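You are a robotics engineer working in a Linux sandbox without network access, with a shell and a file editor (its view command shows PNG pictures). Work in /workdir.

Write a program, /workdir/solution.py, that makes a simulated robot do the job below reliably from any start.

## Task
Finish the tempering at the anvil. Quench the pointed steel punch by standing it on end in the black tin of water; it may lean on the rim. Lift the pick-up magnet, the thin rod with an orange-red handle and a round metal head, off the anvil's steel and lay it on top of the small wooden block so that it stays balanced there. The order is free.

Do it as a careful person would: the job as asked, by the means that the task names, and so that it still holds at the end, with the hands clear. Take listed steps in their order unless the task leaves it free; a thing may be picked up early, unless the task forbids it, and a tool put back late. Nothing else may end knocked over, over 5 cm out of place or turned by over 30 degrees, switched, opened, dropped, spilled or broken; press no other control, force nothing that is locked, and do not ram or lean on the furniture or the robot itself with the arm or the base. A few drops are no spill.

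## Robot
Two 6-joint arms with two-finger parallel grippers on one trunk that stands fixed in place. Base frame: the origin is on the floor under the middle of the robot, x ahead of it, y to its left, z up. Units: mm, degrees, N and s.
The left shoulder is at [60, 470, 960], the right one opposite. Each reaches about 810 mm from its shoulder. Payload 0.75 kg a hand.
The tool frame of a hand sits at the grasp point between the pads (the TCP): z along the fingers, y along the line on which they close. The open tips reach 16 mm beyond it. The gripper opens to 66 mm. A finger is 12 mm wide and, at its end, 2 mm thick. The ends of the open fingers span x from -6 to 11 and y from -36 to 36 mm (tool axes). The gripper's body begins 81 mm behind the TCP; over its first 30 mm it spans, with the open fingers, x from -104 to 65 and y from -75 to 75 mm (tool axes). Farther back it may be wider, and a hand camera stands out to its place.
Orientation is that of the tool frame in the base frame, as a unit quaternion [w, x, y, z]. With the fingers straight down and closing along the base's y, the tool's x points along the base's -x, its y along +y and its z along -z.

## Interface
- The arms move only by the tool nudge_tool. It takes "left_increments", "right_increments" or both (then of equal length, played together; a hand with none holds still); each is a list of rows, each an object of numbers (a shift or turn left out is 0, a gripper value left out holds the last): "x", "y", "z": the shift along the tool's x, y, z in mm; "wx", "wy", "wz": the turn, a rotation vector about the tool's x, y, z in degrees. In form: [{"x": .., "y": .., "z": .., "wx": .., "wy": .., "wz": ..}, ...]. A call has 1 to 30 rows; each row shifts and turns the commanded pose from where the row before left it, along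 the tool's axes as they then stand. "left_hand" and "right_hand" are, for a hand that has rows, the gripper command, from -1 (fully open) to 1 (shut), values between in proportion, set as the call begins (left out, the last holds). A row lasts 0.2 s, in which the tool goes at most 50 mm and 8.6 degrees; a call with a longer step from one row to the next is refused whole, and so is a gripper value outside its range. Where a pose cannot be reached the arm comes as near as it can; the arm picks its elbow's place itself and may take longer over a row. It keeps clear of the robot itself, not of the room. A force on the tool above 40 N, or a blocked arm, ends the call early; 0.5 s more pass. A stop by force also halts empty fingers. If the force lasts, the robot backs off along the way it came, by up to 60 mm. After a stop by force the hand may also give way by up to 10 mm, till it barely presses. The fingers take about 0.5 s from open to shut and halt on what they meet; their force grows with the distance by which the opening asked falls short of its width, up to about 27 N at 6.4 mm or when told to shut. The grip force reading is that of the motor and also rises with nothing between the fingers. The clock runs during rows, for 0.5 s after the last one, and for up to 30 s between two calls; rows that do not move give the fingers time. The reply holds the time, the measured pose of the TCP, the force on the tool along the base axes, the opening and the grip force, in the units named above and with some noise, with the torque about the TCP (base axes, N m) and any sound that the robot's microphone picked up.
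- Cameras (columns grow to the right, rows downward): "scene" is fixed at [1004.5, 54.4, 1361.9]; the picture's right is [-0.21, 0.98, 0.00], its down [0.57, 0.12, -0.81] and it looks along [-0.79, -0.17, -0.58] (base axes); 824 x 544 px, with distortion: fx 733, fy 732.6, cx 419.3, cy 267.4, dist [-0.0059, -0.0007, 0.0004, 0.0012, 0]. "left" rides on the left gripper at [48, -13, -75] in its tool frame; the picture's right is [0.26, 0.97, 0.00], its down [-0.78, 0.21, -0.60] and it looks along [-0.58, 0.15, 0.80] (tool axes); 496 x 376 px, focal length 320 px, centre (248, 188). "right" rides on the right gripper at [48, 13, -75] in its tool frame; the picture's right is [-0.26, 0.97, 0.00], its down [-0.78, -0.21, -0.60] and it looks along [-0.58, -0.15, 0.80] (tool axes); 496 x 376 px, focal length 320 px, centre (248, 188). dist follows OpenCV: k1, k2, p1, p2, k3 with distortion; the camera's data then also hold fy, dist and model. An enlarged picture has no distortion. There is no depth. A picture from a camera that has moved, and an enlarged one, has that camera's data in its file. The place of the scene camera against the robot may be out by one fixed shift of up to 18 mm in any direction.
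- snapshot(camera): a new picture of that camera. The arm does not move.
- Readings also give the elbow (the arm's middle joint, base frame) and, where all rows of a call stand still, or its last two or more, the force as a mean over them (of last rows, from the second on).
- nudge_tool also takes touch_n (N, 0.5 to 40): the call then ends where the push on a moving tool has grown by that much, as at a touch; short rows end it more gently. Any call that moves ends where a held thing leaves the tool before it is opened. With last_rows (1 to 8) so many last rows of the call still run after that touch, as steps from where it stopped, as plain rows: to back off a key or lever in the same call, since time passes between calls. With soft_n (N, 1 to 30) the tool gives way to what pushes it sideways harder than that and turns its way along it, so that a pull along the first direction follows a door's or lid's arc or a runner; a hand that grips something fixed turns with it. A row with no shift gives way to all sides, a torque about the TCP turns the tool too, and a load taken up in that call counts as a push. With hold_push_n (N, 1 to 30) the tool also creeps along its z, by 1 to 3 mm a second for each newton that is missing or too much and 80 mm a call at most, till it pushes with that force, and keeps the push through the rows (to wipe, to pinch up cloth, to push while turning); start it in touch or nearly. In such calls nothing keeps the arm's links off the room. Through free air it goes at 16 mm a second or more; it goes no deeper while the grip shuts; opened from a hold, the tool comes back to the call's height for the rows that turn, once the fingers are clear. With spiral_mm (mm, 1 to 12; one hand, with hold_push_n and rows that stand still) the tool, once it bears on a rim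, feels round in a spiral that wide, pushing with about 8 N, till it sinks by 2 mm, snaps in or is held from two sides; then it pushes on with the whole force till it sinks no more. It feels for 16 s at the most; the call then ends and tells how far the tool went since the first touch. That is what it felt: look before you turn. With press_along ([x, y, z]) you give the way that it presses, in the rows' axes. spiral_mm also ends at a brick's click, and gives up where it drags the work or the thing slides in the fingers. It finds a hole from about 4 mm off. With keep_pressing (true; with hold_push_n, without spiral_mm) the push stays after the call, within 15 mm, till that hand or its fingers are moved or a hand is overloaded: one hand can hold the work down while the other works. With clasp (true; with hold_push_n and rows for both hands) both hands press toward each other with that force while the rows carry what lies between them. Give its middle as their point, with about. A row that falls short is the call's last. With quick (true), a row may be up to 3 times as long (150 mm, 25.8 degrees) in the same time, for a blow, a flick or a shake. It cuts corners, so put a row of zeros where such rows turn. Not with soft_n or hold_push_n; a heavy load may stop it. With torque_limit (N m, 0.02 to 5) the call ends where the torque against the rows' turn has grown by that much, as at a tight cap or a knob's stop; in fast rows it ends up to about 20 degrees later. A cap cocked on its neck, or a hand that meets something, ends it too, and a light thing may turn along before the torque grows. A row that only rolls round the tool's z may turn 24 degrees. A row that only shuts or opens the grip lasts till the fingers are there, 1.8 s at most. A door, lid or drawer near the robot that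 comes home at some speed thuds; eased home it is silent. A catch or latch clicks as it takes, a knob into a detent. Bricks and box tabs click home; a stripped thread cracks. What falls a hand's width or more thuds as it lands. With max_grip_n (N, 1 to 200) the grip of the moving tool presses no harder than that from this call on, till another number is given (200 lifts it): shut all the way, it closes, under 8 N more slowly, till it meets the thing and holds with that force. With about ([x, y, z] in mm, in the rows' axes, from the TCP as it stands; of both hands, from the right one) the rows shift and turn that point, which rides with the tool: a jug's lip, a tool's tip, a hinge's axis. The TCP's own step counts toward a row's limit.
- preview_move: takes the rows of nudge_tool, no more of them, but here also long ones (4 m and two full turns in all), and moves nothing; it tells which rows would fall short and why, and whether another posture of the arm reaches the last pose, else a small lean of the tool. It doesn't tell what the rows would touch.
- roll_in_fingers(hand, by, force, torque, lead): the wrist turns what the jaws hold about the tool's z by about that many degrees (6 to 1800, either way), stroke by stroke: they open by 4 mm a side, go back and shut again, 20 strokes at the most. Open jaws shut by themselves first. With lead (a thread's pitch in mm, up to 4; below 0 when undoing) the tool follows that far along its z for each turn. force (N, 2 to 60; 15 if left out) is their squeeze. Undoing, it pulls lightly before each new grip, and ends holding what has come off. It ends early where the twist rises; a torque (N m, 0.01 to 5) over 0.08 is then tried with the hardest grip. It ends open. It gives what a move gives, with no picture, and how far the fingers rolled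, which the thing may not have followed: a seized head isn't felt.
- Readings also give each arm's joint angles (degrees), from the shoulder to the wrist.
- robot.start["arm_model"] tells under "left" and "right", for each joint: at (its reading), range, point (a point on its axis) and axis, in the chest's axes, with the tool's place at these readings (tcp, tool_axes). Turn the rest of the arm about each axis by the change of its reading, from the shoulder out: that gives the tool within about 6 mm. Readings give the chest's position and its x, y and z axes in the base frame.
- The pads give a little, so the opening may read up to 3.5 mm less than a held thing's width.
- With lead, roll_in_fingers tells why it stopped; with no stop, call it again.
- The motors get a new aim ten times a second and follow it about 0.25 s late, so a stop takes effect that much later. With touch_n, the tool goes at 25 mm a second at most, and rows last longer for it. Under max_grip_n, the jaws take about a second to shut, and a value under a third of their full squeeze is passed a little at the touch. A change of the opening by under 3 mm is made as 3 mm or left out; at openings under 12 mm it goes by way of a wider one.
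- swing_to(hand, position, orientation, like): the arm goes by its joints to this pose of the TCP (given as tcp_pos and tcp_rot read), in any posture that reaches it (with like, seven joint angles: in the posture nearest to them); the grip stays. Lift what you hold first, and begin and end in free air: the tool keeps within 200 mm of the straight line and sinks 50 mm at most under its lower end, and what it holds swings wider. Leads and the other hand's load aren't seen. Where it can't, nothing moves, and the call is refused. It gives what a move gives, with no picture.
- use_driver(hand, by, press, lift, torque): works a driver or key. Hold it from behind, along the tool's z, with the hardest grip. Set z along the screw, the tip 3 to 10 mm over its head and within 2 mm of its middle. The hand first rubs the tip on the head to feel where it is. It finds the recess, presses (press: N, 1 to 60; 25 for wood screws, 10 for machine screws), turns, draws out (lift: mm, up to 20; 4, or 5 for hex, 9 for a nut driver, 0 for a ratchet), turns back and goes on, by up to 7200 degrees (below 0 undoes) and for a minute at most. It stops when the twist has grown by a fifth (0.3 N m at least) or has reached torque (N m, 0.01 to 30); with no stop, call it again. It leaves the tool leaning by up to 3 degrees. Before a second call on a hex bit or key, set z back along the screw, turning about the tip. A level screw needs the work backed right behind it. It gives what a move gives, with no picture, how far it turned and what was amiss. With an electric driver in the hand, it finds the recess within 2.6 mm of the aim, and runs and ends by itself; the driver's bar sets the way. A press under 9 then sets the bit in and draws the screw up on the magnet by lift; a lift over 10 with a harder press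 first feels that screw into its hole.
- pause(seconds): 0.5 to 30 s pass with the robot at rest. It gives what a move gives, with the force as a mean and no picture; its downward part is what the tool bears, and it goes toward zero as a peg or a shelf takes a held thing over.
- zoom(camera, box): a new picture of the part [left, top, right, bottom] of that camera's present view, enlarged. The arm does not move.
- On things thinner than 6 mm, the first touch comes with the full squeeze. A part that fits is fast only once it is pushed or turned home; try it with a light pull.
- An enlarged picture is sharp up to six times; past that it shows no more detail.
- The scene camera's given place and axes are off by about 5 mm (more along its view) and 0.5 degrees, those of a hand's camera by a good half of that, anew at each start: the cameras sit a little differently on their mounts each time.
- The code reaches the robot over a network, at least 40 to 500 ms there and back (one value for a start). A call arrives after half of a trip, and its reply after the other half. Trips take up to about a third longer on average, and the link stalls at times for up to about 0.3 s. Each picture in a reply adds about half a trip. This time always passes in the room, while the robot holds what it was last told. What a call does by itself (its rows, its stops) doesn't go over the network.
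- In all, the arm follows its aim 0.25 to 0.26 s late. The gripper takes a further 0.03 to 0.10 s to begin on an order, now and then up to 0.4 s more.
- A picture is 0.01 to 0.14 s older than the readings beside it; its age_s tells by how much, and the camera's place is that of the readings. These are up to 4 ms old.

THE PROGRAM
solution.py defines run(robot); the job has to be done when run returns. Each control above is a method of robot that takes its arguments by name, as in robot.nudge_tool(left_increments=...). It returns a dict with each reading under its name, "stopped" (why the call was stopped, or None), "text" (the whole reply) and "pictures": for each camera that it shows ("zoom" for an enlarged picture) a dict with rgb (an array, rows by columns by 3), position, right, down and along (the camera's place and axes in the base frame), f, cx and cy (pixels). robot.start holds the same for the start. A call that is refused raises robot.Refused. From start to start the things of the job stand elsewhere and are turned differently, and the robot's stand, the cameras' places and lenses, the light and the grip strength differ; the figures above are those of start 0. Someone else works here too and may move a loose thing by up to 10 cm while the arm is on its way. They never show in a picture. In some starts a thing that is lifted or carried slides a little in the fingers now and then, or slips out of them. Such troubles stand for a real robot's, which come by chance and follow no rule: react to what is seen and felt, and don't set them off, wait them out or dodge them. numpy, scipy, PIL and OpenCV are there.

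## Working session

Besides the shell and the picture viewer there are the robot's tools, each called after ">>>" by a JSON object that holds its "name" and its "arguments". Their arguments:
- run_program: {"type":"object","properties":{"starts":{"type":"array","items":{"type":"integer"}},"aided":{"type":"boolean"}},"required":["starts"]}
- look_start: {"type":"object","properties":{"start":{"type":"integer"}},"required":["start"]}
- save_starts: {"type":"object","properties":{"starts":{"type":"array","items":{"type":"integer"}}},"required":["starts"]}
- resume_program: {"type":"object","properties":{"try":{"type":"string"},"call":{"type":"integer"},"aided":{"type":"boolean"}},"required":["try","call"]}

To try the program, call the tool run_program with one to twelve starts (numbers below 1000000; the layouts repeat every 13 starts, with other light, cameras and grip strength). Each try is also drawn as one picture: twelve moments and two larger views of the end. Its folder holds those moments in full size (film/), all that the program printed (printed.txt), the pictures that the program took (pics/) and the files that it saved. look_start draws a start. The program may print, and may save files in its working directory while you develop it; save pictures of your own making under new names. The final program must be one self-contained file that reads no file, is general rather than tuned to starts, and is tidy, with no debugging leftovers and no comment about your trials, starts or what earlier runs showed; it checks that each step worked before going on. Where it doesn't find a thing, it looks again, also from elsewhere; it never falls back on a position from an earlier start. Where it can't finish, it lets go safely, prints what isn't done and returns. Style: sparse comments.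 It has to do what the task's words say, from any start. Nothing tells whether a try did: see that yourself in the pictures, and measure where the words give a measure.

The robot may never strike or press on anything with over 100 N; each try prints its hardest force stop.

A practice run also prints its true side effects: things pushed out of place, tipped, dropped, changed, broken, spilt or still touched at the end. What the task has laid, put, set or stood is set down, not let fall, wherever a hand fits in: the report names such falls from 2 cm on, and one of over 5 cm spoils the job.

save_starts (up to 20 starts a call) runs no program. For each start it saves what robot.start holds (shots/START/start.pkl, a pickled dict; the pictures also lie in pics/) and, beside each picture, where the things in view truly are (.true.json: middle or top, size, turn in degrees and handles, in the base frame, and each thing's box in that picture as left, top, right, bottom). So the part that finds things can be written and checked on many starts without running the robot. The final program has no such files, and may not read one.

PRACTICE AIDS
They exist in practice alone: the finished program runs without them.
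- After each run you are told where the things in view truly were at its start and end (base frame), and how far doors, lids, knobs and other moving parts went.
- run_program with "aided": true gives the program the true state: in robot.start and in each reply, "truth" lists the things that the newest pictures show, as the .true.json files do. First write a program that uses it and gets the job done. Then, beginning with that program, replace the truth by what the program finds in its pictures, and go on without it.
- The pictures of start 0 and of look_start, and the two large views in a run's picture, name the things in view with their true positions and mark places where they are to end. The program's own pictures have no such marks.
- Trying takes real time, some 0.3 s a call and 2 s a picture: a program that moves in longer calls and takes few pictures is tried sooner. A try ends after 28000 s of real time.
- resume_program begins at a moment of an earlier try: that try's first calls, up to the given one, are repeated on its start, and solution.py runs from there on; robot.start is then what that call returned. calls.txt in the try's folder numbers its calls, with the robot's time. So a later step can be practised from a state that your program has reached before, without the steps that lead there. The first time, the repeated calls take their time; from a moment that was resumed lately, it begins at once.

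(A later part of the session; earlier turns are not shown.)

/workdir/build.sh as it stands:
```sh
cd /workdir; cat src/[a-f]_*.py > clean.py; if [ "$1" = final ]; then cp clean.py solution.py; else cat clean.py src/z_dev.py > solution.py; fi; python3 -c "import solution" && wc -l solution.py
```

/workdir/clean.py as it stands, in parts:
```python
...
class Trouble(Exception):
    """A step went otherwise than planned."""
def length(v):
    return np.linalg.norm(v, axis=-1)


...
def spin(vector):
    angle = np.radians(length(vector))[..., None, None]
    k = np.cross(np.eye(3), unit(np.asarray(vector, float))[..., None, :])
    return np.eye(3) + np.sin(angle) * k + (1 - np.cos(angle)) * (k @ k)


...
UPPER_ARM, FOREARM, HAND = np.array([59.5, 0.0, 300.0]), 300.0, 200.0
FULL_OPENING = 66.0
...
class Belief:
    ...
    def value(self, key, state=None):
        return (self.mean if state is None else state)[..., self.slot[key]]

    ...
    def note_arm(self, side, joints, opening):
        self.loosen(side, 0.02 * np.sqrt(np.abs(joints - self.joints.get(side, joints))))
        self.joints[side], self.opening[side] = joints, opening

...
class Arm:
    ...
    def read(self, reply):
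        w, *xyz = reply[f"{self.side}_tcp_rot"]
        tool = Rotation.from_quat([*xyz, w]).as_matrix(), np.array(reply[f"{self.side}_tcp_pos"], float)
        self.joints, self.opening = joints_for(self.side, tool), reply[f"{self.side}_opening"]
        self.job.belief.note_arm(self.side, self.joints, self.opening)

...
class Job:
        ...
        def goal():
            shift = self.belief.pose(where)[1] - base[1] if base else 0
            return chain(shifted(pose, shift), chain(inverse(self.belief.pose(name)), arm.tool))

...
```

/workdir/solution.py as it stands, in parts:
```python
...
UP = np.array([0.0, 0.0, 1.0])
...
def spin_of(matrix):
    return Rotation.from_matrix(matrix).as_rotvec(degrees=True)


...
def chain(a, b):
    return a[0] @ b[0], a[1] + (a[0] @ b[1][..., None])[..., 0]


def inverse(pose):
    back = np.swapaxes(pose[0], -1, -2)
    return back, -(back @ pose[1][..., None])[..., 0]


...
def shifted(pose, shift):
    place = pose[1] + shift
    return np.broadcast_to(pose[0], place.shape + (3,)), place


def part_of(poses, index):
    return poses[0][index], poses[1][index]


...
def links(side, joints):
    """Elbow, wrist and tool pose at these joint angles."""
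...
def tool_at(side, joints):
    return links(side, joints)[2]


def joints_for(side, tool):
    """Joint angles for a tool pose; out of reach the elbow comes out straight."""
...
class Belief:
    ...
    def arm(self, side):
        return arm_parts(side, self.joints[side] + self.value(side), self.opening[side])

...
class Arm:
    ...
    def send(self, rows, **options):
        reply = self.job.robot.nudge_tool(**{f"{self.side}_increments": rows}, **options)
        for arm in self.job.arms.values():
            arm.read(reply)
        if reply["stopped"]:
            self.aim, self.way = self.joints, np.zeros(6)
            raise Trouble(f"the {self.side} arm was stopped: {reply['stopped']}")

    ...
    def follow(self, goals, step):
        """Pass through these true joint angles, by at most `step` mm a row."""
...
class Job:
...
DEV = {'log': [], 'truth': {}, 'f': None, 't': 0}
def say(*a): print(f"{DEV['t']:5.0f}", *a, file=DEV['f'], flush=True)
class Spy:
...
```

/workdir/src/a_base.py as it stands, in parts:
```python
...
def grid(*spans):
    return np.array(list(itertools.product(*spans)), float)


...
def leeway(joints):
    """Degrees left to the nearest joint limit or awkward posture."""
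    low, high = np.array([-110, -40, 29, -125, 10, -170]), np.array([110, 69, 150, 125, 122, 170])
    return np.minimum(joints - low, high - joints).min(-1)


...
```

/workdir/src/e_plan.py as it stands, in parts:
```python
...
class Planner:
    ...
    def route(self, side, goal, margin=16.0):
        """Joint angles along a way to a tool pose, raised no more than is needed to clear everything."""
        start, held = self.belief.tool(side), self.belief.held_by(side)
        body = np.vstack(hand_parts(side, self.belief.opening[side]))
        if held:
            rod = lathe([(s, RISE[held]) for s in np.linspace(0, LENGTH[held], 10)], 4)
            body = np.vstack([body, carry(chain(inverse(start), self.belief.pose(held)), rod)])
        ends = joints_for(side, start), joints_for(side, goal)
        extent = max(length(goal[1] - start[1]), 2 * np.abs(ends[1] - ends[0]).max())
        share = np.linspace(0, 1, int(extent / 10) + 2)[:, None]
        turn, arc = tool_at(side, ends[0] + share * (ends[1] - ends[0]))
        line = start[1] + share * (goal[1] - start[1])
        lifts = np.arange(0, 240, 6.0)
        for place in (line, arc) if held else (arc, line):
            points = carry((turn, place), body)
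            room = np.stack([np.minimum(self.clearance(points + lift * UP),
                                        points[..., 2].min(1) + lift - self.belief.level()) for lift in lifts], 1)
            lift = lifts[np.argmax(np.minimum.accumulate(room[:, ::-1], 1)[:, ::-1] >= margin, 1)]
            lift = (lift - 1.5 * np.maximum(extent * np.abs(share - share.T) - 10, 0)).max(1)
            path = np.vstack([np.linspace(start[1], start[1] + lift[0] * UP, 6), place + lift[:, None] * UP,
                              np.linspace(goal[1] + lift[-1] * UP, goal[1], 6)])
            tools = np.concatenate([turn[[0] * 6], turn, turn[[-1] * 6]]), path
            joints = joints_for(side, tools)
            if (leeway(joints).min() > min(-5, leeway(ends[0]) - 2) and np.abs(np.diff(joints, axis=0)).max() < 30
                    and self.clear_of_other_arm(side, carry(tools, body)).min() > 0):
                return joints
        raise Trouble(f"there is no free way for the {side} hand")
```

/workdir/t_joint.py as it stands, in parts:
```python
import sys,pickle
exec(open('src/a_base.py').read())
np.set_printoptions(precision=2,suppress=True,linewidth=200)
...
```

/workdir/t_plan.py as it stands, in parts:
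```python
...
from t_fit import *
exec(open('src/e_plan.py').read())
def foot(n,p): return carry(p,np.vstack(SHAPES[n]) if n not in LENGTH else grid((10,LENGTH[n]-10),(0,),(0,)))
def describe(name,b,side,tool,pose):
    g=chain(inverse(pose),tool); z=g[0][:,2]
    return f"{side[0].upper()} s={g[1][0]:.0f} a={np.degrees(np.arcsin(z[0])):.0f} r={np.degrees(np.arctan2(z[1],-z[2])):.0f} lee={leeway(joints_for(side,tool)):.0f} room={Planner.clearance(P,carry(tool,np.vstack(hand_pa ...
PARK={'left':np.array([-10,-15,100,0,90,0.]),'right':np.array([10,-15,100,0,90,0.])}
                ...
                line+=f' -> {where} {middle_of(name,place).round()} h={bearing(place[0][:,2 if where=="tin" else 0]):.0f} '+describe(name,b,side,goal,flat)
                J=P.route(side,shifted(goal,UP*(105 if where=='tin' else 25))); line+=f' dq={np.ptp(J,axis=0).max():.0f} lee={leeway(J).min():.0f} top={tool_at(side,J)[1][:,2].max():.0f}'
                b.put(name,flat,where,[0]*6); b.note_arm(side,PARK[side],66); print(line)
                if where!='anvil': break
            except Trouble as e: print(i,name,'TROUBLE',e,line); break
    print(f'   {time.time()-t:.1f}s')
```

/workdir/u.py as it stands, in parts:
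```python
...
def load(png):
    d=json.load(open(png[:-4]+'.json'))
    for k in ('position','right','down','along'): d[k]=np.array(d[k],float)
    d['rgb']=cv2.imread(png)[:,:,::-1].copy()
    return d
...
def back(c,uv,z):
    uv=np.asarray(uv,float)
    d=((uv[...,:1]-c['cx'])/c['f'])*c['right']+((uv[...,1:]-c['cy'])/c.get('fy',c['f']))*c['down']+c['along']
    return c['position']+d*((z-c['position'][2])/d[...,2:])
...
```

```bash
cd /workdir; cat > x_exp.py <<'E'

def jw(s,q):
    W=links(s,q+np.vstack([np.zeros(6),np.eye(6)[:3]*.01]))[1]; return (W[1:]-W[0])/1000/np.radians(.01)
def run(robot):
    DEV.update(log=[], truth={}, f=open('dev.txt', 'w'), t=0, views=[])
    np.set_printoptions(precision=2)
    robot=Spy(robot); job=Job(robot); s='left'; arm=job.arms[s]
    q=np.array([-40,45,62,20,60,30.])
    arm.follow(np.linspace(arm.joints,q,30),30)
    def go(aim,n=1,wait=1):
        T=tool_at(s,np.linspace(arm.aim,aim,n+1)); turn,shift=chain(inverse(part_of(T,slice(-1))),part_of(T,slice(1,None)))
        rows=[dict(zip(("x","y","z","wx","wy","wz"),r)) for r in np.hstack([shift,spin_of(turn)]).tolist()]+[{}]*wait
        q0=arm.joints; arm.aim=aim; arm.send(rows); r=DEV['log'][-1][2]
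        say('lag',arm.aim-arm.joints,'cart',(tool_at(s,arm.aim)[1]-tool_at(s,arm.joints)[1]).round(1),'tau',(jw(s,arm.joints)@r[s+'_contact_force']).round(1))
    say('elbow')
    for d in [-.4]*8+[0]*2+[.4]*8: go(arm.aim+[0,0,d,0,0,0])
    say('down')
    for d in [-4]*14+[0]*2+[4]*10: go(joints_for(s,shifted(tool_at(s,arm.aim),d*UP)))
    pickle.dump(DEV['log'], open('log.pkl', 'wb'))
E
sh build.sh; cat x_exp.py >> solution.py
```

```text
1234 solution.py
```

>>> {"name": "run_program", "arguments": {"starts": [0], "aided": true}}

```text
start 0: the program ran to its end; ended at 59 s after 45 calls; force stops 0; side effects: tin old is still touched; picture: runs/010_start0/film.png
truly, at the start (base frame, mm): stout centre punch middle [445.0, -20.0, 731.0], turned 90.0 degrees; old tin middle [478.0, 128.0, 764.0], turned -156.0 degrees; pick-up magnet middle [498.0, -11.0, 728.0], turned 6.0 degrees; timber block middle [514.0, -268.0, 750.0], turned 133.0 degrees; gas forge plug middle [512.0, -505.0, 930.0], turned 90.0 degrees; magnet inner tube middle [502.0, -39.0, 728.0], slid to 74.0 (shut 0.0, open 74.0); magnet handle middle [505.0, -67.0, 728.0], slid to 85.0 (shut 0.0, open 85.0); gas forge cord middle [615.0, -531.0, 820.0]
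truly, at the end (base frame, mm): stout centre punch middle [445.0, -20.0, 731.0], turned 90.0 degrees; old tin middle [472.0, 132.0, 764.0], turned -155.0 degrees; pick-up magnet middle [498.0, -11.0, 728.0], turned 6.0 degrees; timber block middle [514.0, -268.0, 750.0], turned 133.0 degrees; magnet inner tube middle [502.0, -39.0, 728.0], slid to 74.0 (shut 0.0, open 74.0); magnet handle middle [505.0, -67.0, 728.0], slid to 85.0 (shut 0.0, open 85.0); gas forge plug middle [512.0, -505.0, 930.0], turned 90.0 degrees; oilstone box lid middle [508.0, 254.0, 455.0], turned 176.0 degrees; gas forge cord middle [615.0, -531.0, 820.0]; oilstone box middle [508.0, 254.0, 438.0], turned 176.0 degrees
truly, parts that move: magnet inner tube slides from 0 (shut) to 74 (open) mm: 74 at the start, 74 to 74 on the way, 74 at the end; magnet handle slides from 0 (shut) to 85 (open) mm: 85 at the start, 85 to 85 on the way, 85 at the end
```

```bash
cd /workdir; grep -v TEXT runs/010_start0/dev.txt | sed 's/  */ /g'
```

```text
 4 elbow
 5 lag [ 0.19 0.52 -0.37 0.32 0.09 0.1 ] cart [ 2.2 2. -2.9] tau [-0.2 -1.8 2.2]
 6 lag [ 0.18 0.46 -0.29 0.36 -0.07 -0.08] cart [ 2.3 1.7 -2.7] tau [-0.2 -2. 2.2]
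 7 lag [ 0.17 0.27 0.26 0.32 -0.47 -0.26] cart [ 1.4 2. -3.7] tau [-0.4 -2. 2.3]
 8 lag [ 0.16 0.24 -0.06 0.33 -0.51 -0.29] cart [ 2.6 0.8 -1.5] tau [-0.1 -2.3 0.8]
 10 lag [ 0.13 0.28 -0.18 0.56 -0.33 -0.34] cart [ 2.9 1.1 -1.1] tau [-0.2 -1.7 2. ]
 11 lag [ 0.11 0.24 -0.42 0.52 -0.08 -0.39] cart [3.1 0.8 0.6] tau [-0.5 -2. 1.3]
 12 lag [ 0.1 0.1 0.31 0.59 -0.6 -0.42] cart [ 1.9 1.5 -1.9] tau [-0.3 -1.5 2.4]
 14 lag [ 0.06 0.17 -0.17 0.69 -0.34 -0.44] cart [2.9 0.7 0.2] tau [-0.3 -1.8 1.9]
 15 lag [ 0.05 0.12 -0. 0.71 -0.45 -0.5 ] cart [ 2.6 0.8 -0.2] tau [-0.6 -1.6 1.6]
 16 lag [ 0.04 0.14 -0.03 0.67 -0.33 -0.38] cart [ 2.3 0.9 -0.4] tau [-0.6 -1.7 1.3]
 17 lag [ 0.03 0.13 0.39 0.64 -0.11 -0.35] cart [ 0.2 2.5 -3. ] tau [ 0.1 -2.3 -2. ]
 19 lag [ 0. 0.12 0.54 0.66 -0.08 -0.43] cart [-0.5 2.8 -3.8] tau [-0.5 -0.9 -1.7]
 20 lag [-0.01 0.05 0.46 0.68 -0.11 -0.46] cart [-0.1 2.4 -2.6] tau [-0.5 -1.3 -2.1]
 21 lag [-0.01 0.12 0.44 0.63 0.11 -0.35] cart [-0.8 2.9 -3.4] tau [-0.2 -1.1 -1.7]
 22 lag [-0. 0.1 0.8 0.54 -0.18 -0.35] cart [-1.5 3.1 -5.1] tau [ 0.3 -1.2 -0.4]
 24 lag [-0.06 0.2 0.47 0.43 -0. -0.49] cart [-1.5 2. -4.5] tau [ 0.3 -1.2 -0.8]
 25 lag [-0.02 0.17 0.28 0.23 0.09 -0.1 ] cart [-1.1 1.6 -3.2] tau [ 0.1 -0.6 -0.7]
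 26 lag [-0.04 0.13 0.3 0.26 0.17 -0.23] cart [-1.4 1.7 -2.9] tau [ 0.2 -1.1 -0.3]
 26 down
 27 lag [-0.04 0.36 0.5 0.36 -0.34 -0.43] cart [-1.1 1.5 -6. ] tau [ 0. -2.9 0. ]
 29 lag [ 0.01 0.11 0.97 0.42 -0.68 -0.5 ] cart [-1.4 2.3 -5.9] tau [-0.2 -3. -0.3]
 30 lag [ 0.02 0.16 1.01 0.44 -0.76 -0.53] cart [-1.4 2.4 -6.5] tau [ 0.1 -2.4 -0.1]
 31 lag [-0.03 0.5 1. 0.51 -0.39 -0.5 ] cart [ -2.9 3.6 -10.2] tau [ 0.7 -3.1 -2.4]
 32 lag [ 0.01 0.68 0.53 0.35 -0.37 -0.35] cart [-1.6 2.5 -9.5] tau [ 0.2 -2.8 -1.8]
 34 lag [-0.02 0.75 0.34 0.45 -0.11 -0.37] cart [-1.6 2.6 -9.2] tau [ 0. -2.6 -2. ]
 35 lag [ 0.04 0.88 0.39 0.19 -0.22 -0.23] cart [ -2. 2.7 -10.9] tau [ 0.2 -4.2 -2.1]
 36 lag [-0.01 1.11 0.42 0.17 0.05 -0.52] cart [ -3.5 3.4 -13.7] tau [ 0.3 -4.4 -3.5]
 38 lag [ 0.01 1.41 0.47 0.07 -0.09 -0.53] cart [ -4.1 3.7 -17.1] tau [ 0.1 -5. -3.5]
 39 lag [ 0.01 1.74 0.57 0.13 -0.38 -0.58] cart [ -4.4 3.9 -20.8] tau [ 0. -7. -4.5]
 40 lag [-0.04 2.14 0.38 0.08 -0.1 -0.67] cart [ -5.5 4.2 -24.1] tau [ 0.3 -8.3 -5.3]
 41 lag [-0.05 2.46 0.48 -0.03 -0.16 -0.77] cart [ -6.7 4.7 -28.1] tau [ 0.2 -9.6 -4.6]
 43 lag [-0.03 2.76 0.66 -0.23 -0.43 -0.78] cart [ -7.8 4.9 -32.3] tau [ 0.4 -10.4 -4.1]
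 44 lag [-0.11 3.12 0.74 -0.18 -0.46 -1.02] cart [ -9.2 5.2 -36.4] tau [ 0.7 -12.6 -4.3]
 45 lag [-0.08 3.11 0.7 -0.36 -0.34 -0.88] cart [ -9.5 5.3 -36.4] tau [ 0.2 -12.3 -4.3]
 46 lag [-0.09 3.15 0.61 -0.43 -0.18 -0.72] cart [ -9.7 5.3 -36.4] tau [ -0.1 -11.7 -4.3]
 48 lag [-0.11 2.7 0.61 -0.53 0.21 -0.48] cart [ -9.9 5.2 -32.2] tau [ 0.2 -10.5 -4.4]
 49 lag [-0.09 2.29 0.62 -0.62 0.36 -0.24] cart [ -9.4 4.9 -28.1] tau [ 0.3 -8.2 -4.2]
 50 lag [-0.08 1.92 0.64 -0.32 0.23 -0.2 ] cart [ -7.8 4.6 -24. ] tau [ 0. -8.3 -2.9]
 52 lag [ 0.03 1.55 0.62 -0.21 0.15 -0.1 ] cart [ -5.9 4.8 -19.8] tau [-0.4 -7.5 -2.4]
 53 lag [-0.02 1.28 0.41 0.02 0.53 -0.14] cart [ -5.2 4.6 -15.9] tau [-0.1 -4.5 -1.5]
 54 lag [ 0.01 0.81 0.52 -0.16 0.49 0.12] cart [ -4.8 4.1 -11.8] tau [ 0.7 -2.6 -2.2]
 55 lag [-0.03 0.48 0.37 -0.13 0.5 0.12] cart [-3.8 2.8 -7.5] tau [-0.1 -1.9 -0.3]
 57 lag [-0. 0.05 0.42 -0.09 0.26 0.22] cart [-2.5 2. -3.2] tau [ 0.4 -1.6 -0. ]
 58 lag [-0.02 -0.18 0.11 -0.17 0.58 0.31] cart [-1.8 1.2 0.7] tau [-0.1 -0.2 -0.7]
 59 lag [-0.05 -0.55 0.11 0.09 0.28 0.06] cart [-0.2 0.1 4.9] tau [0.6 0.7 0.5]
```

```bash
cd /workdir; python3 - <<'E'
import re
s=open('src/e_plan.py').read()
s=s.replace("    return np.array(list","    return np.array(list")
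open('src/e_plan.py','w').write(s)
s=open('src/a_base.py').read()
s=s.replace("return np.array(list(itertools.product(*spans)), float)","return np.array(list(itertools.product(*spans)), float).reshape(-1, len(spans))")
s=s.replace("np.array([-110, -40, 29, -125, 10, -170])","np.array([-110, -40, 42, -125, 10, -170])")
open('src/a_base.py','w').write(s)
s=open('t_plan.py').read()
s=s.replace("lee={leeway(joints_for(side,tool)):.0f} room","q={joints_for(side,tool)[[1,2,4]].round().astype(int)} room")
s=s.replace("dq={np.ptp(J,axis=0).max():.0f} lee={leeway(J).min():.0f}","dq={np.ptp(J,axis=0).max():.0f} q4={J[:,2].min():.0f}")
s=s.replace("except Trouble as e","except (Trouble,ValueError) as e").replace("            try:\n","            line=''\n            try:\n")
open('t_plan.py','w').write(s)
E
python3 t_plan.py 0 1 2 3 4 5 6 7 8 9 10 11 12 2>&1 | cut -c1-220 | grep -v "^   " | sed 's/  */ /g'
python3 - <<'E'
import pickle
s=pickle.load(open('/workdir/shots/0/start.pkl','rb'))
for j in s['arm_model']['left']['joints'] if 'joints' in s['arm_model']['left'] else s['arm_model']['left']: print(j)
E
```

```text
0 magnet pick R s=94 a=18 r=-5 q=[62 51 53] room=18 -> block [ 514. -268. 788.] h=100 R s=94 a=18 r=-0 q=[39 85 56] room=1 dq=33 q4=51 top=822
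0 punch pick R s=55 a=12 r=-0 q=[59 56 56] room=50 -> anvil [492. -79. 731.] h=-30 R s=55 a=12 r=-0 q=[62 50 66] room=71 dq=129 q4=50 top=768
0 punch pick L s=19 a=42 r=-0 q=[62 61 26] room=55 -> tin [475. 124. 785.] h=50 L s=19 a=42 r=0 q=[55 57 83] room=12 dq=88 q4=41 top=933
1 magnet pick R s=94 a=18 r=-5 q=[63 51 54] room=18 -> block [ 505. -264. 788.] h=100 R s=94 a=18 r=-0 q=[38 87 55] room=1 dq=36 q4=51 top=822
1 punch pick R s=19 a=42 r=-5 q=[50 89 31] room=15 -> tin [444. 123. 785.] h=-120 R s=19 a=42 r=-0 q=[58 51 28] room=12 dq=80 q4=44 top=929
2 magnet pick R s=94 a=18 r=-5 q=[62 51 53] room=24 -> block [ 494. -261. 788.] h=90 R s=94 a=18 r=-0 q=[35 93 49] room=1 dq=41 q4=51 top=822
2 punch pick R s=57 a=-6 r=-0 q=[61 53 63] room=58 -> anvil [ 480. -101. 731.] h=-45 R s=57 a=-6 r=0 q=[59 56 66] room=34 dq=46 q4=53 top=762
2 punch pick L s=19 a=42 r=-0 q=[62 62 17] room=55 -> tin [458. 129. 785.] h=50 L s=19 a=42 r=0 q=[51 65 80] room=12 dq=73 q4=56 top=930
3 magnet pick R s=95 a=12 r=-10 q=[63 49 54] room=16 -> block [ 506. -184. 788.] h=180 R s=95 a=12 r=-0 q=[55 52 83] room=1 dq=86 q4=49 top=826
3 punch pick R s=56 a=6 r=-5 q=[60 55 58] room=24 -> anvil [526. -52. 731.] h=-30 R s=56 a=6 r=16 q=[62 52 49] room=16 dq=122 q4=53 top=767
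3 punch pick L s=19 a=42 r=-0 q=[62 62 23] room=17 -> tin [538. 89. 785.] h=80 L s=19 a=42 r=0 q=[56 56 63] room=12 dq=87 q4=43 top=925
4 magnet pick R s=49 a=18 r=-10 q=[63 50 51] room=10 -> block [ 532. -168. 788.] h=50 R s=49 a=18 r=-0 q=[35 93 36] room=5 dq=44 q4=49 top=825
4 punch pick R s=55 a=12 r=-5 q=[62 50 59] room=28 -> anvil [520. -29. 731.] h=-15 R s=55 a=12 r=16 q=[63 51 47] room=30 dq=132 q4=50 top=764
4 punch pick L s=19 a=42 r=0 q=[62 61 34] room=55 -> tin [504. 147. 785.] h=60 L s=19 a=42 r=0 q=[54 60 78] room=12 dq=95 q4=38 top=926
5 magnet pick R s=65 a=12 r=-15 q=[63 51 47] room=11 -> block [ 482. -110. 788.] h=60 R s=65 a=12 r=-0 q=[39 84 46] room=1 dq=33 q4=51 top=826
5 punch pick R s=53 a=24 r=0 q=[62 53 49] room=24 -> anvil [482. 5. 731.] h=0 R s=53 a=24 r=8 q=[62 54 45] room=18 dq=120 q4=51 top=768
5 punch pick L s=19 a=42 r=0 q=[59 67 46] room=49 -> tin [474. 174. 785.] h=40 L s=19 a=42 r=0 q=[56 57 91] room=12 dq=93 q4=46 top=926
6 magnet pick R s=65 a=12 r=-15 q=[63 51 47] room=16 -> block [ 485. -120. 788.] h=60 R s=65 a=12 r=-0 q=[38 85 46] room=1 dq=34 q4=51 top=826
6 punch pick R s=54 a=18 r=-5 q=[62 51 50] room=39 -> anvil [478. -2. 731.] h=0 R s=54 a=18 r=8 q=[62 52 49] room=19 dq=105 q4=51 top=763
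6 punch pick L s=19 a=42 r=0 q=[60 65 47] room=51 -> tin [471. 157. 785.] h=40 L s=19 a=42 r=0 q=[57 55 91] room=12 dq=93 q4=43 top=928
7 magnet pick R s=65 a=12 r=-25 q=[67 45 41] room=9 -> block [ 513. -110. 788.] h=50 R s=65 a=12 r=8 q=[44 75 53] room=1 dq=31 q4=45 top=829
7 punch pick L s=42 a=0 r=-15 q=[64 48 62] room=27 -> anvil [508. 64. 731.] h=15 L s=42 a=0 r=-8 q=[63 48 62] room=13 dq=100 q4=47 top=763
7 punch pick L s=19 a=42 r=-0 q=[60 66 53] room=71 -> tin [497. 201. 785.] h=50 L s=19 a=42 r=0 q=[53 61 86] room=12 dq=92 q4=50 top=930
8 magnet pick L s=89 a=-36 r=5 q=[63 55 45] room=13 -> block [462. -82. 788.] h=150 L s=89 a=-36 r=8 q=[60 49 36] room=-1 dq=106 q4=47 top=826
8 punch pick L s=42 a=0 r=-10 q=[63 48 63] room=18 -> anvil [460. 23. 731.] h=0 L s=42 a=0 r=-8 q=[62 50 62] room=16 dq=101 q4=48 top=762
8 punch pick L s=19 a=42 r=0 q=[55 77 44] room=19 -> tin [447. 162. 785.] h=30 L s=19 a=42 r=0 q=[56 56 95] room=12 dq=95 q4=39 top=925
9 magnet pick R s=67 a=30 r=-10 q=[63 53 47] room=17 -> block [ 528. -246. 788.] h=50 R s=67 a=30 r=-0 q=[ 29 108 23] room=1 dq=55 q4=53 top=825
9 punch pick L s=24 a=30 r=10 q=[64 52 41] room=16 -> tin [543. 141. 784.] h=-140 L s=24 a=30 r=0 q=[59 55 75] room=7 dq=77 q4=41 top=930
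10 magnet pick R s=82 a=30 r=-10 q=[63 54 42] room=17 -> block [ 534. -172. 788.] h=80 R s=82 a=30 r=-0 q=[42 83 44] room=1 dq=29 q4=54 top=825
10 punch pick R s=53 a=24 r=0 q=[62 53 49] room=77 -> anvil [496. -3. 731.] h=0 R s=53 a=24 r=8 q=[62 53 45] room=60 dq=118 q4=51 top=768
10 punch pick L s=19 a=42 r=0 q=[62 61 47] room=85 -> tin [478. 181. 785.] h=40 L s=19 a=42 r=0 q=[56 56 92] room=12 dq=91 q4=42 top=925
11 magnet pick R s=95 a=12 r=-0 q=[60 54 60] room=21 -> block [ 492. -300. 788.] h=70 R s=95 a=12 r=0 q=[31 99 44] room=1 dq=44 q4=54 top=823
11 punch pick R s=56 a=6 r=0 q=[54 65 56] room=34 -> anvil [490. -85. 731.] h=60 R s=56 a=6 r=0 q=[59 56 59] room=35 dq=29 q4=57 top=763
11 punch pick R s=19 a=42 r=-0 q=[ 45 102 17] room=17 -> tin [498. 64. 785.] h=-120 R s=19 a=42 r=0 q=[55 58 26] room=12 dq=95 q4=52 top=929
12 magnet pick R s=69 a=18 r=-15 q=[61 56 41] room=15 -> block [ 533. -125. 788.] h=60 R s=69 a=18 r=-0 q=[42 78 44] room=1 dq=26 q4=56 top=826
12 punch pick R s=54 a=18 r=-5 q=[62 51 50] room=63 -> anvil [494. -12. 731.] h=0 R s=54 a=18 r=8 q=[62 51 49] room=26 dq=102 q4=51 top=763
12 punch pick L s=19 a=42 r=0 q=[63 58 48] room=69 -> tin [445. 173. 785.] h=30 L s=19 a=42 r=0 q=[54 59 94] room=12 dq=87 q4=44 top=931
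at
range
point
axis
slides
tcp
tool_axes
```

```bash
cd /workdir; grep "look#" runs/009_start0/dev.txt | cut -c1-230 | head -24; python3 - <<'E'
import pickle
s=pickle.load(open('/workdir/shots/0/start.pkl','rb'))
print(s['arm_model']['left']['range'])
E
grep TEXT runs/009_start0/dev.txt | cut -d' ' -f3- | sed 's/[-0-9.]\+/#/g' | sort | uniq -c | sort -rn | cut -c1-300 | head
```

```text
    0 look#1 scene |?amag.71|?amag.60|?amag.45|?amag.35|?ablo.90|?ablo.29|?ablo.24|?atin.61|?atin.15|?atin.18|?atin.19|?apun.57|?apun.41|?apun.52|?apun.48 => mag@a[-5,-3,0] blo@a[-2,0,0] tin@a[-7,0,0] pun@a[-5,0,0]
    8 look#2 scene mag.72 blo.92 tin.58 pun.59|?amag.72|?amag.54|?amag.38|?amag.18|?ablo.93|?atin.21|?apun.59|?apun.55|?apun.40|?apun.39 => mag@a[-4,-6,0] blo@a[-2,-4,0] tin@a[-6,-3,0] pun@a[-4,-3,0]
   14 look#3 right mag.74 tin.62 pun.63|?amag.74|?amag.68|?amag.41|?amag.39|?atin.62|?apun.63|?apun.61|?apun.33|?apun.29 => mag@a[-3,-1,0] blo@a[-2,1,0] tin@a[-5,2,0] pun@a[-4,2,0]
   14 look#4 scene mag.96 blo.93|?ablo.93|?ablo.26|?ablo.24 => mag@a[-3,-1,0] blo@a[-2,1,0] tin@a[-5,2,0] pun@a[-4,2,0]
   26 look#5 left blo.65|?ablo.65|?ablo.22|?ablo.24 => mag@a[-1,-2,0] blo@a[-1,0,-1] tin@a[-4,1,0] pun@a[-2,2,0]
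   39 look#6 right mag.71 pun.66|?amag.72|?amag.47|?amag.29|?amag.34 => mag@a[-2,-2,0] blo@a[-1,0,-1] tin@a[-4,1,0] pun@a[-2,1,0]
   39 look#7 scene mag.72 blo.96 tin.58 pun.58|?amag.72|?amag.53|?amag.37|?amag.17 => mag@a[-2,-2,0] blo@a[-1,0,-1] tin@a[-3,1,0] pun@a[-2,2,0]
   52 look#8 right mag.69 pun.60|?amag.69|?amag.47|?amag.31|?amag.39 => mag@a[-1,-2,0] blo@a[-1,0,-1] tin@a[-3,1,0] pun@a[-2,2,0]
   52 look#9 scene mag.72 blo.95 tin.59 pun.60|?amag.72|?amag.53|?amag.37|?amag.17 => mag@a[-1,-2,0] blo@a[-1,0,-1] tin@a[-3,1,0] pun@a[-2,1,0]
   62 look#10 right mag.77 pun.68|?amag.77|?amag.53|?amag.27|?amag.23 => mag@a[-2,-2,0] blo@a[-1,-1,0] tin@a[-4,1,0] pun@a[-3,1,0]
   62 look#11 scene mag.65 blo.95 tin.60 pun.59|?amag.47|?amag.47|?amag.31 => mag@a[-2,-2,0] blo@a[-1,-1,0] tin@a[-4,1,0] pun@a[-3,1,0]
   90 look#12 right mag.70 blo.91|?ablo.23 => mag@r[-3,-1,2] blo@a[-2,1,0] tin@a[-3,2,0] pun@a[-3,3,0]
   90 look#13 scene mag.61 blo.92|?ablo.92|?ablo.28|?ablo.23 => mag@r[-2,-1,0] blo@a[-2,1,0] tin@a[-3,2,0] pun@a[-3,3,0]
  108 look#14 right mag.73 blo.87|?ablo.32|?ablo.28 => mag@r[-3,-1,-1] blo@a[-3,1,0] tin@a[-3,3,0] pun@a[-3,3,0]
  108 look#15 scene mag.58 blo.91|?ablo.91|?ablo.29 => mag@r[-3,-1,-1] blo@a[-3,1,0] tin@a[-3,3,0] pun@a[-3,3,0]
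  122 look#16 right mag.71 blo.80|?bmag.71|?amag.31|?bmag.58|?amag.43 => mag@b[-2,-1,0] blo@a[-2,1,0] tin@a[-3,3,0] pun@a[-3,3,0]
  122 look#17 scene mag.75 blo.91|?bmag.75|?amag.51|?bmag.56|?amag.35 => mag@b[-2,-1,0] blo@a[-2,1,0] tin@a[-3,3,0] pun@a[-3,3,0]
  131 look#18 right pun.67|?apun.67|?apun.62|?apun.44|?apun.45 => mag@b[-2,-1,0] blo@a[-2,1,0] tin@a[-3,3,0] pun@a[-3,3,0]
  131 look#19 scene tin.59 pun.59|?apun.59|?apun.55|?apun.43|?apun.42 => mag@b[-2,-1,0] blo@a[-2,1,0] tin@a[-3,3,0] pun@a[-3,3,0]
  142 look#20 right pun.71|?apun.71|?apun.65|?apun.33|?apun.34 => mag@b[-2,-1,0] blo@a[-2,1,0] tin@a[-3,3,1] pun@a[-3,2,0]
  142 look#21 scene tin.60 pun.57|?apun.44|?apun.41|?apun.57|?apun.56 => mag@b[-2,-1,0] blo@a[-2,1,0] tin@a[-3,2,1] pun@a[-3,3,0]
  176 look#22 right pun.63|?atin.13 => mag@b[-2,-1,0] blo@a[-2,1,0] tin@a[-3,2,1] pun@r[-4,0,2]
  176 look#23 scene tin.60 pun.72|?atin.60|?atin.19 => mag@b[-2,-2,0] blo@a[-2,0,0] tin@a[-3,2,0] pun@r[-3,3,0]
  192 look#24 right pun.88 => mag@b[-2,-1,0] blo@a[-2,1,0] tin@a[-3,2,0] pun@r[-4,1,-1]
[[-175.0, 175.0], [-104.0, 70.0], [0.0, 0.0], [2.0, 178.0], [-175.0, 175.0], [-105.0, 126.0], [-175.0, 175.0]]
     72 # TEXT ['stops so far: #, the hardest at # N']
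      3 # TEXT ['stops so far: #, the hardest at # N', 'stopped in row # (right hand): the force on the tool passed its limit at # N (the readings are from after the stop); the commanded pose is now the measured one']
      1 # TEXT ['stops so far: #, the hardest at # N', 'stopped in row # (left hand): the force on the tool passed its limit at # N (the readings are from after the stop); the commanded pose is now the measured one']
```

```bash
cd /workdir; cat > src/d_arm.py <<'E'


class Arm:
    """Moves one hand to true poses, leading each joint by what its friction and load hold it back."""

    FRICTION = np.array([0.12, 1.1, 0.28, 0.1, 0.2, 0.15])

    def __init__(self, job, side):
        self.job, self.side = job, side
        self.read(job.robot.start)
        self.aim = self.target = self.joints
        self.way, self.sag = np.zeros(6), np.zeros(6)

    @property
    def tool(self):
        return self.job.belief.tool(self.side)

    def read(self, reply):
        w, *xyz = reply[f"{self.side}_tcp_rot"]
        tool = Rotation.from_quat([*xyz, w]).as_matrix(), np.array(reply[f"{self.side}_tcp_pos"], float)
        self.joints, self.opening = joints_for(self.side, tool), reply[f"{self.side}_opening"]
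        self.job.belief.note_arm(self.side, self.joints, self.opening)

    def send(self, rows, **options):
        """Play some rows; tells whether they ran to their end."""
        reply = self.job.robot.nudge_tool(**{f"{self.side}_increments": rows}, **options)
        for arm in self.job.arms.values():
            arm.read(reply)
        if reply["stopped"]:
            self.aim = self.target = self.joints
            self.way = np.zeros(6)
        return not reply["stopped"]

    def jaws(self, opening, wait=2):
        grip = {f"{self.side}_hand": float(np.clip(1 - 2 * opening / FULL_OPENING, -1, 1))}
        if not any(self.send([{}] * wait, **grip) for _ in range(3)):
            raise Trouble(f"the {self.side} fingers are blocked")

    def staggered(self, path):
        """The same way, but with a nearly straight arm the shoulder rises first and sinks last.

        Turning against each other there, shoulder and elbow have their friction read as a great force.
        """
        raised = path.copy()
        shoulder, elbow = raised[:, 1], raised[:, 2]
        for i in range(len(path) - 1):
            if elbow[i + 1] < min(elbow[i], 52):
                shoulder[i + 1] = min(shoulder[i:i + 2])
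        for i in reversed(range(len(path) - 1)):
            if elbow[i] < min(elbow[i + 1], 66):
                shoulder[i] = min(shoulder[i:i + 2])
        turn, wrist = tool_at(self.side, path)[0], links(self.side, raised)[1]
        return np.vstack([path[0], joints_for(self.side, (turn, wrist + HAND * turn[..., 2])), path[-1]])

    def aims(self, path):
        """What to command so that the joints follow a path."""
        aims = [self.aim]
        for here, there in zip(path, path[1:]):
            move = there - here
            self.way = np.clip(self.way + move / 0.15, -1, 1)
            idle, busy = (1, 2) if abs(move[1]) < abs(move[2]) else (2, 1)
            if here[2] < 66 and abs(move[idle]) < 0.01 < abs(move[busy]) and self.way[1] * self.way[2] < 0:
                self.way[idle] = 0.4 * self.way[busy]
            aims += [joints + self.sag + self.FRICTION * self.way for joints in (here, there)]
        return np.array(aims)

    def increments(self, joints):
        tools = tool_at(self.side, joints)
        turn, shift = chain(inverse(part_of(tools, np.s_[:-1])), part_of(tools, np.s_[1:]))
        return shift, spin_of(turn)

    def play(self, path, step):
        """Pass through these joint readings, by at most `step` mm a row; tells whether that ran to its end."""
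        aims = self.aims(self.staggered(np.vstack([self.target, path])))
        shift, turn = self.increments(aims)
        time = np.r_[0, np.cumsum(np.maximum(length(shift) / step, length(turn) / min(7.0, 2 + step / 5)) + 1e-9)]
        at = np.linspace(0, time[-1], int(time[-1]) + 2)
        aims = np.column_stack([np.interp(at, time, joint) for joint in aims.T])
        rows = [dict(zip(("x", "y", "z", "wx", "wy", "wz"), row)) for row in np.hstack(self.increments(aims)).tolist()]
        rows.append({})
        self.aim, self.target = aims[-1], path[-1]
        return all(self.send(rows[first:first + 30]) for first in range(0, len(rows), 30))

    def learn_sag(self, start):
        trust = np.clip(0.4 + np.abs(self.joints - start) / 8, 0, 0.9)
        self.sag = np.clip(self.sag + trust * (self.target - self.joints), -3, 3)

    def follow(self, path, step):
        """Pass through these true joint angles in free air, going on where friction has caused a stop."""
        path, start = path - self.job.belief.value(self.side), self.joints
        for _ in range(5):
            held = self.opening
            if self.play(path, step):
                return self.learn_sag(start)
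            if self.opening < held - 4:
                break
            path, step = path[length(path - self.joints).argmin():][min(1, len(path) - 1):], 0.7 * step
        raise Trouble(f"the {self.side} arm was stopped")

    def line_to(self, goal):
        turn, place = tool_at(self.side, self.target + self.job.belief.value(self.side))
        share = np.linspace(0, 1, int(length(goal[1] - place) / 10) + 2)[1:, None]
        path = joints_for(self.side, (spin(share * spin_of(goal[0] @ turn.T)) @ turn, place + share * (goal[1] - place)))
        if leeway(path).min() < min(-15, leeway(self.joints) - 3):
            raise Trouble(f"the {self.side} arm can't reach that far")
        return path

    def rise(self, height, step=10):
        self.follow(self.line_to(shifted(self.tool, height * UP)), step)

    def sink(self, goal, until):
        """Lower the hand upon a pose, to this height above it at most; tells whether something held it back."""
        level = height = self.tool[1][2] - goal[1][2]
        while level > until + 1 or height > level + 6:
            step = 4 if height > level + 4 else np.clip(min(level - 2, level - until), 4, 24)
            level, start, before = level - step, self.joints, height
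            ran = self.play(self.line_to(shifted(goal, level * UP)) - self.job.belief.value(self.side), 3 + step / 4)
            height = self.tool[1][2] - goal[1][2]
            if height > level + (6 if height < 5 else 10) and before - height < 2 or level < until - 20:
                return True
            if ran and before - height > 0.6 * step:
                self.learn_sag(start)
        return False

    def ease(self):
        """Stop pressing on what the hand has met."""
        self.target, self.way = self.joints, np.zeros(6)
        self.play(self.joints[None], 10)
E
python3 - <<'E'
s=open('/workdir/src/e_plan.py').read()
s=s.replace("for place in (line, arc) if held else (arc, line):","for place in (line, arc) if held and joints_for(side, (turn, line))[:, 2].min() > 50 else (arc, line):")
s=s.replace("leeway(joints).min() > min(-5, leeway(ends[0]) - 2)","leeway(joints).min() > min(-12, leeway(ends[0]) - 2)")
open('/workdir/src/e_plan.py','w').write(s)
E
```

```text
(no output)
```

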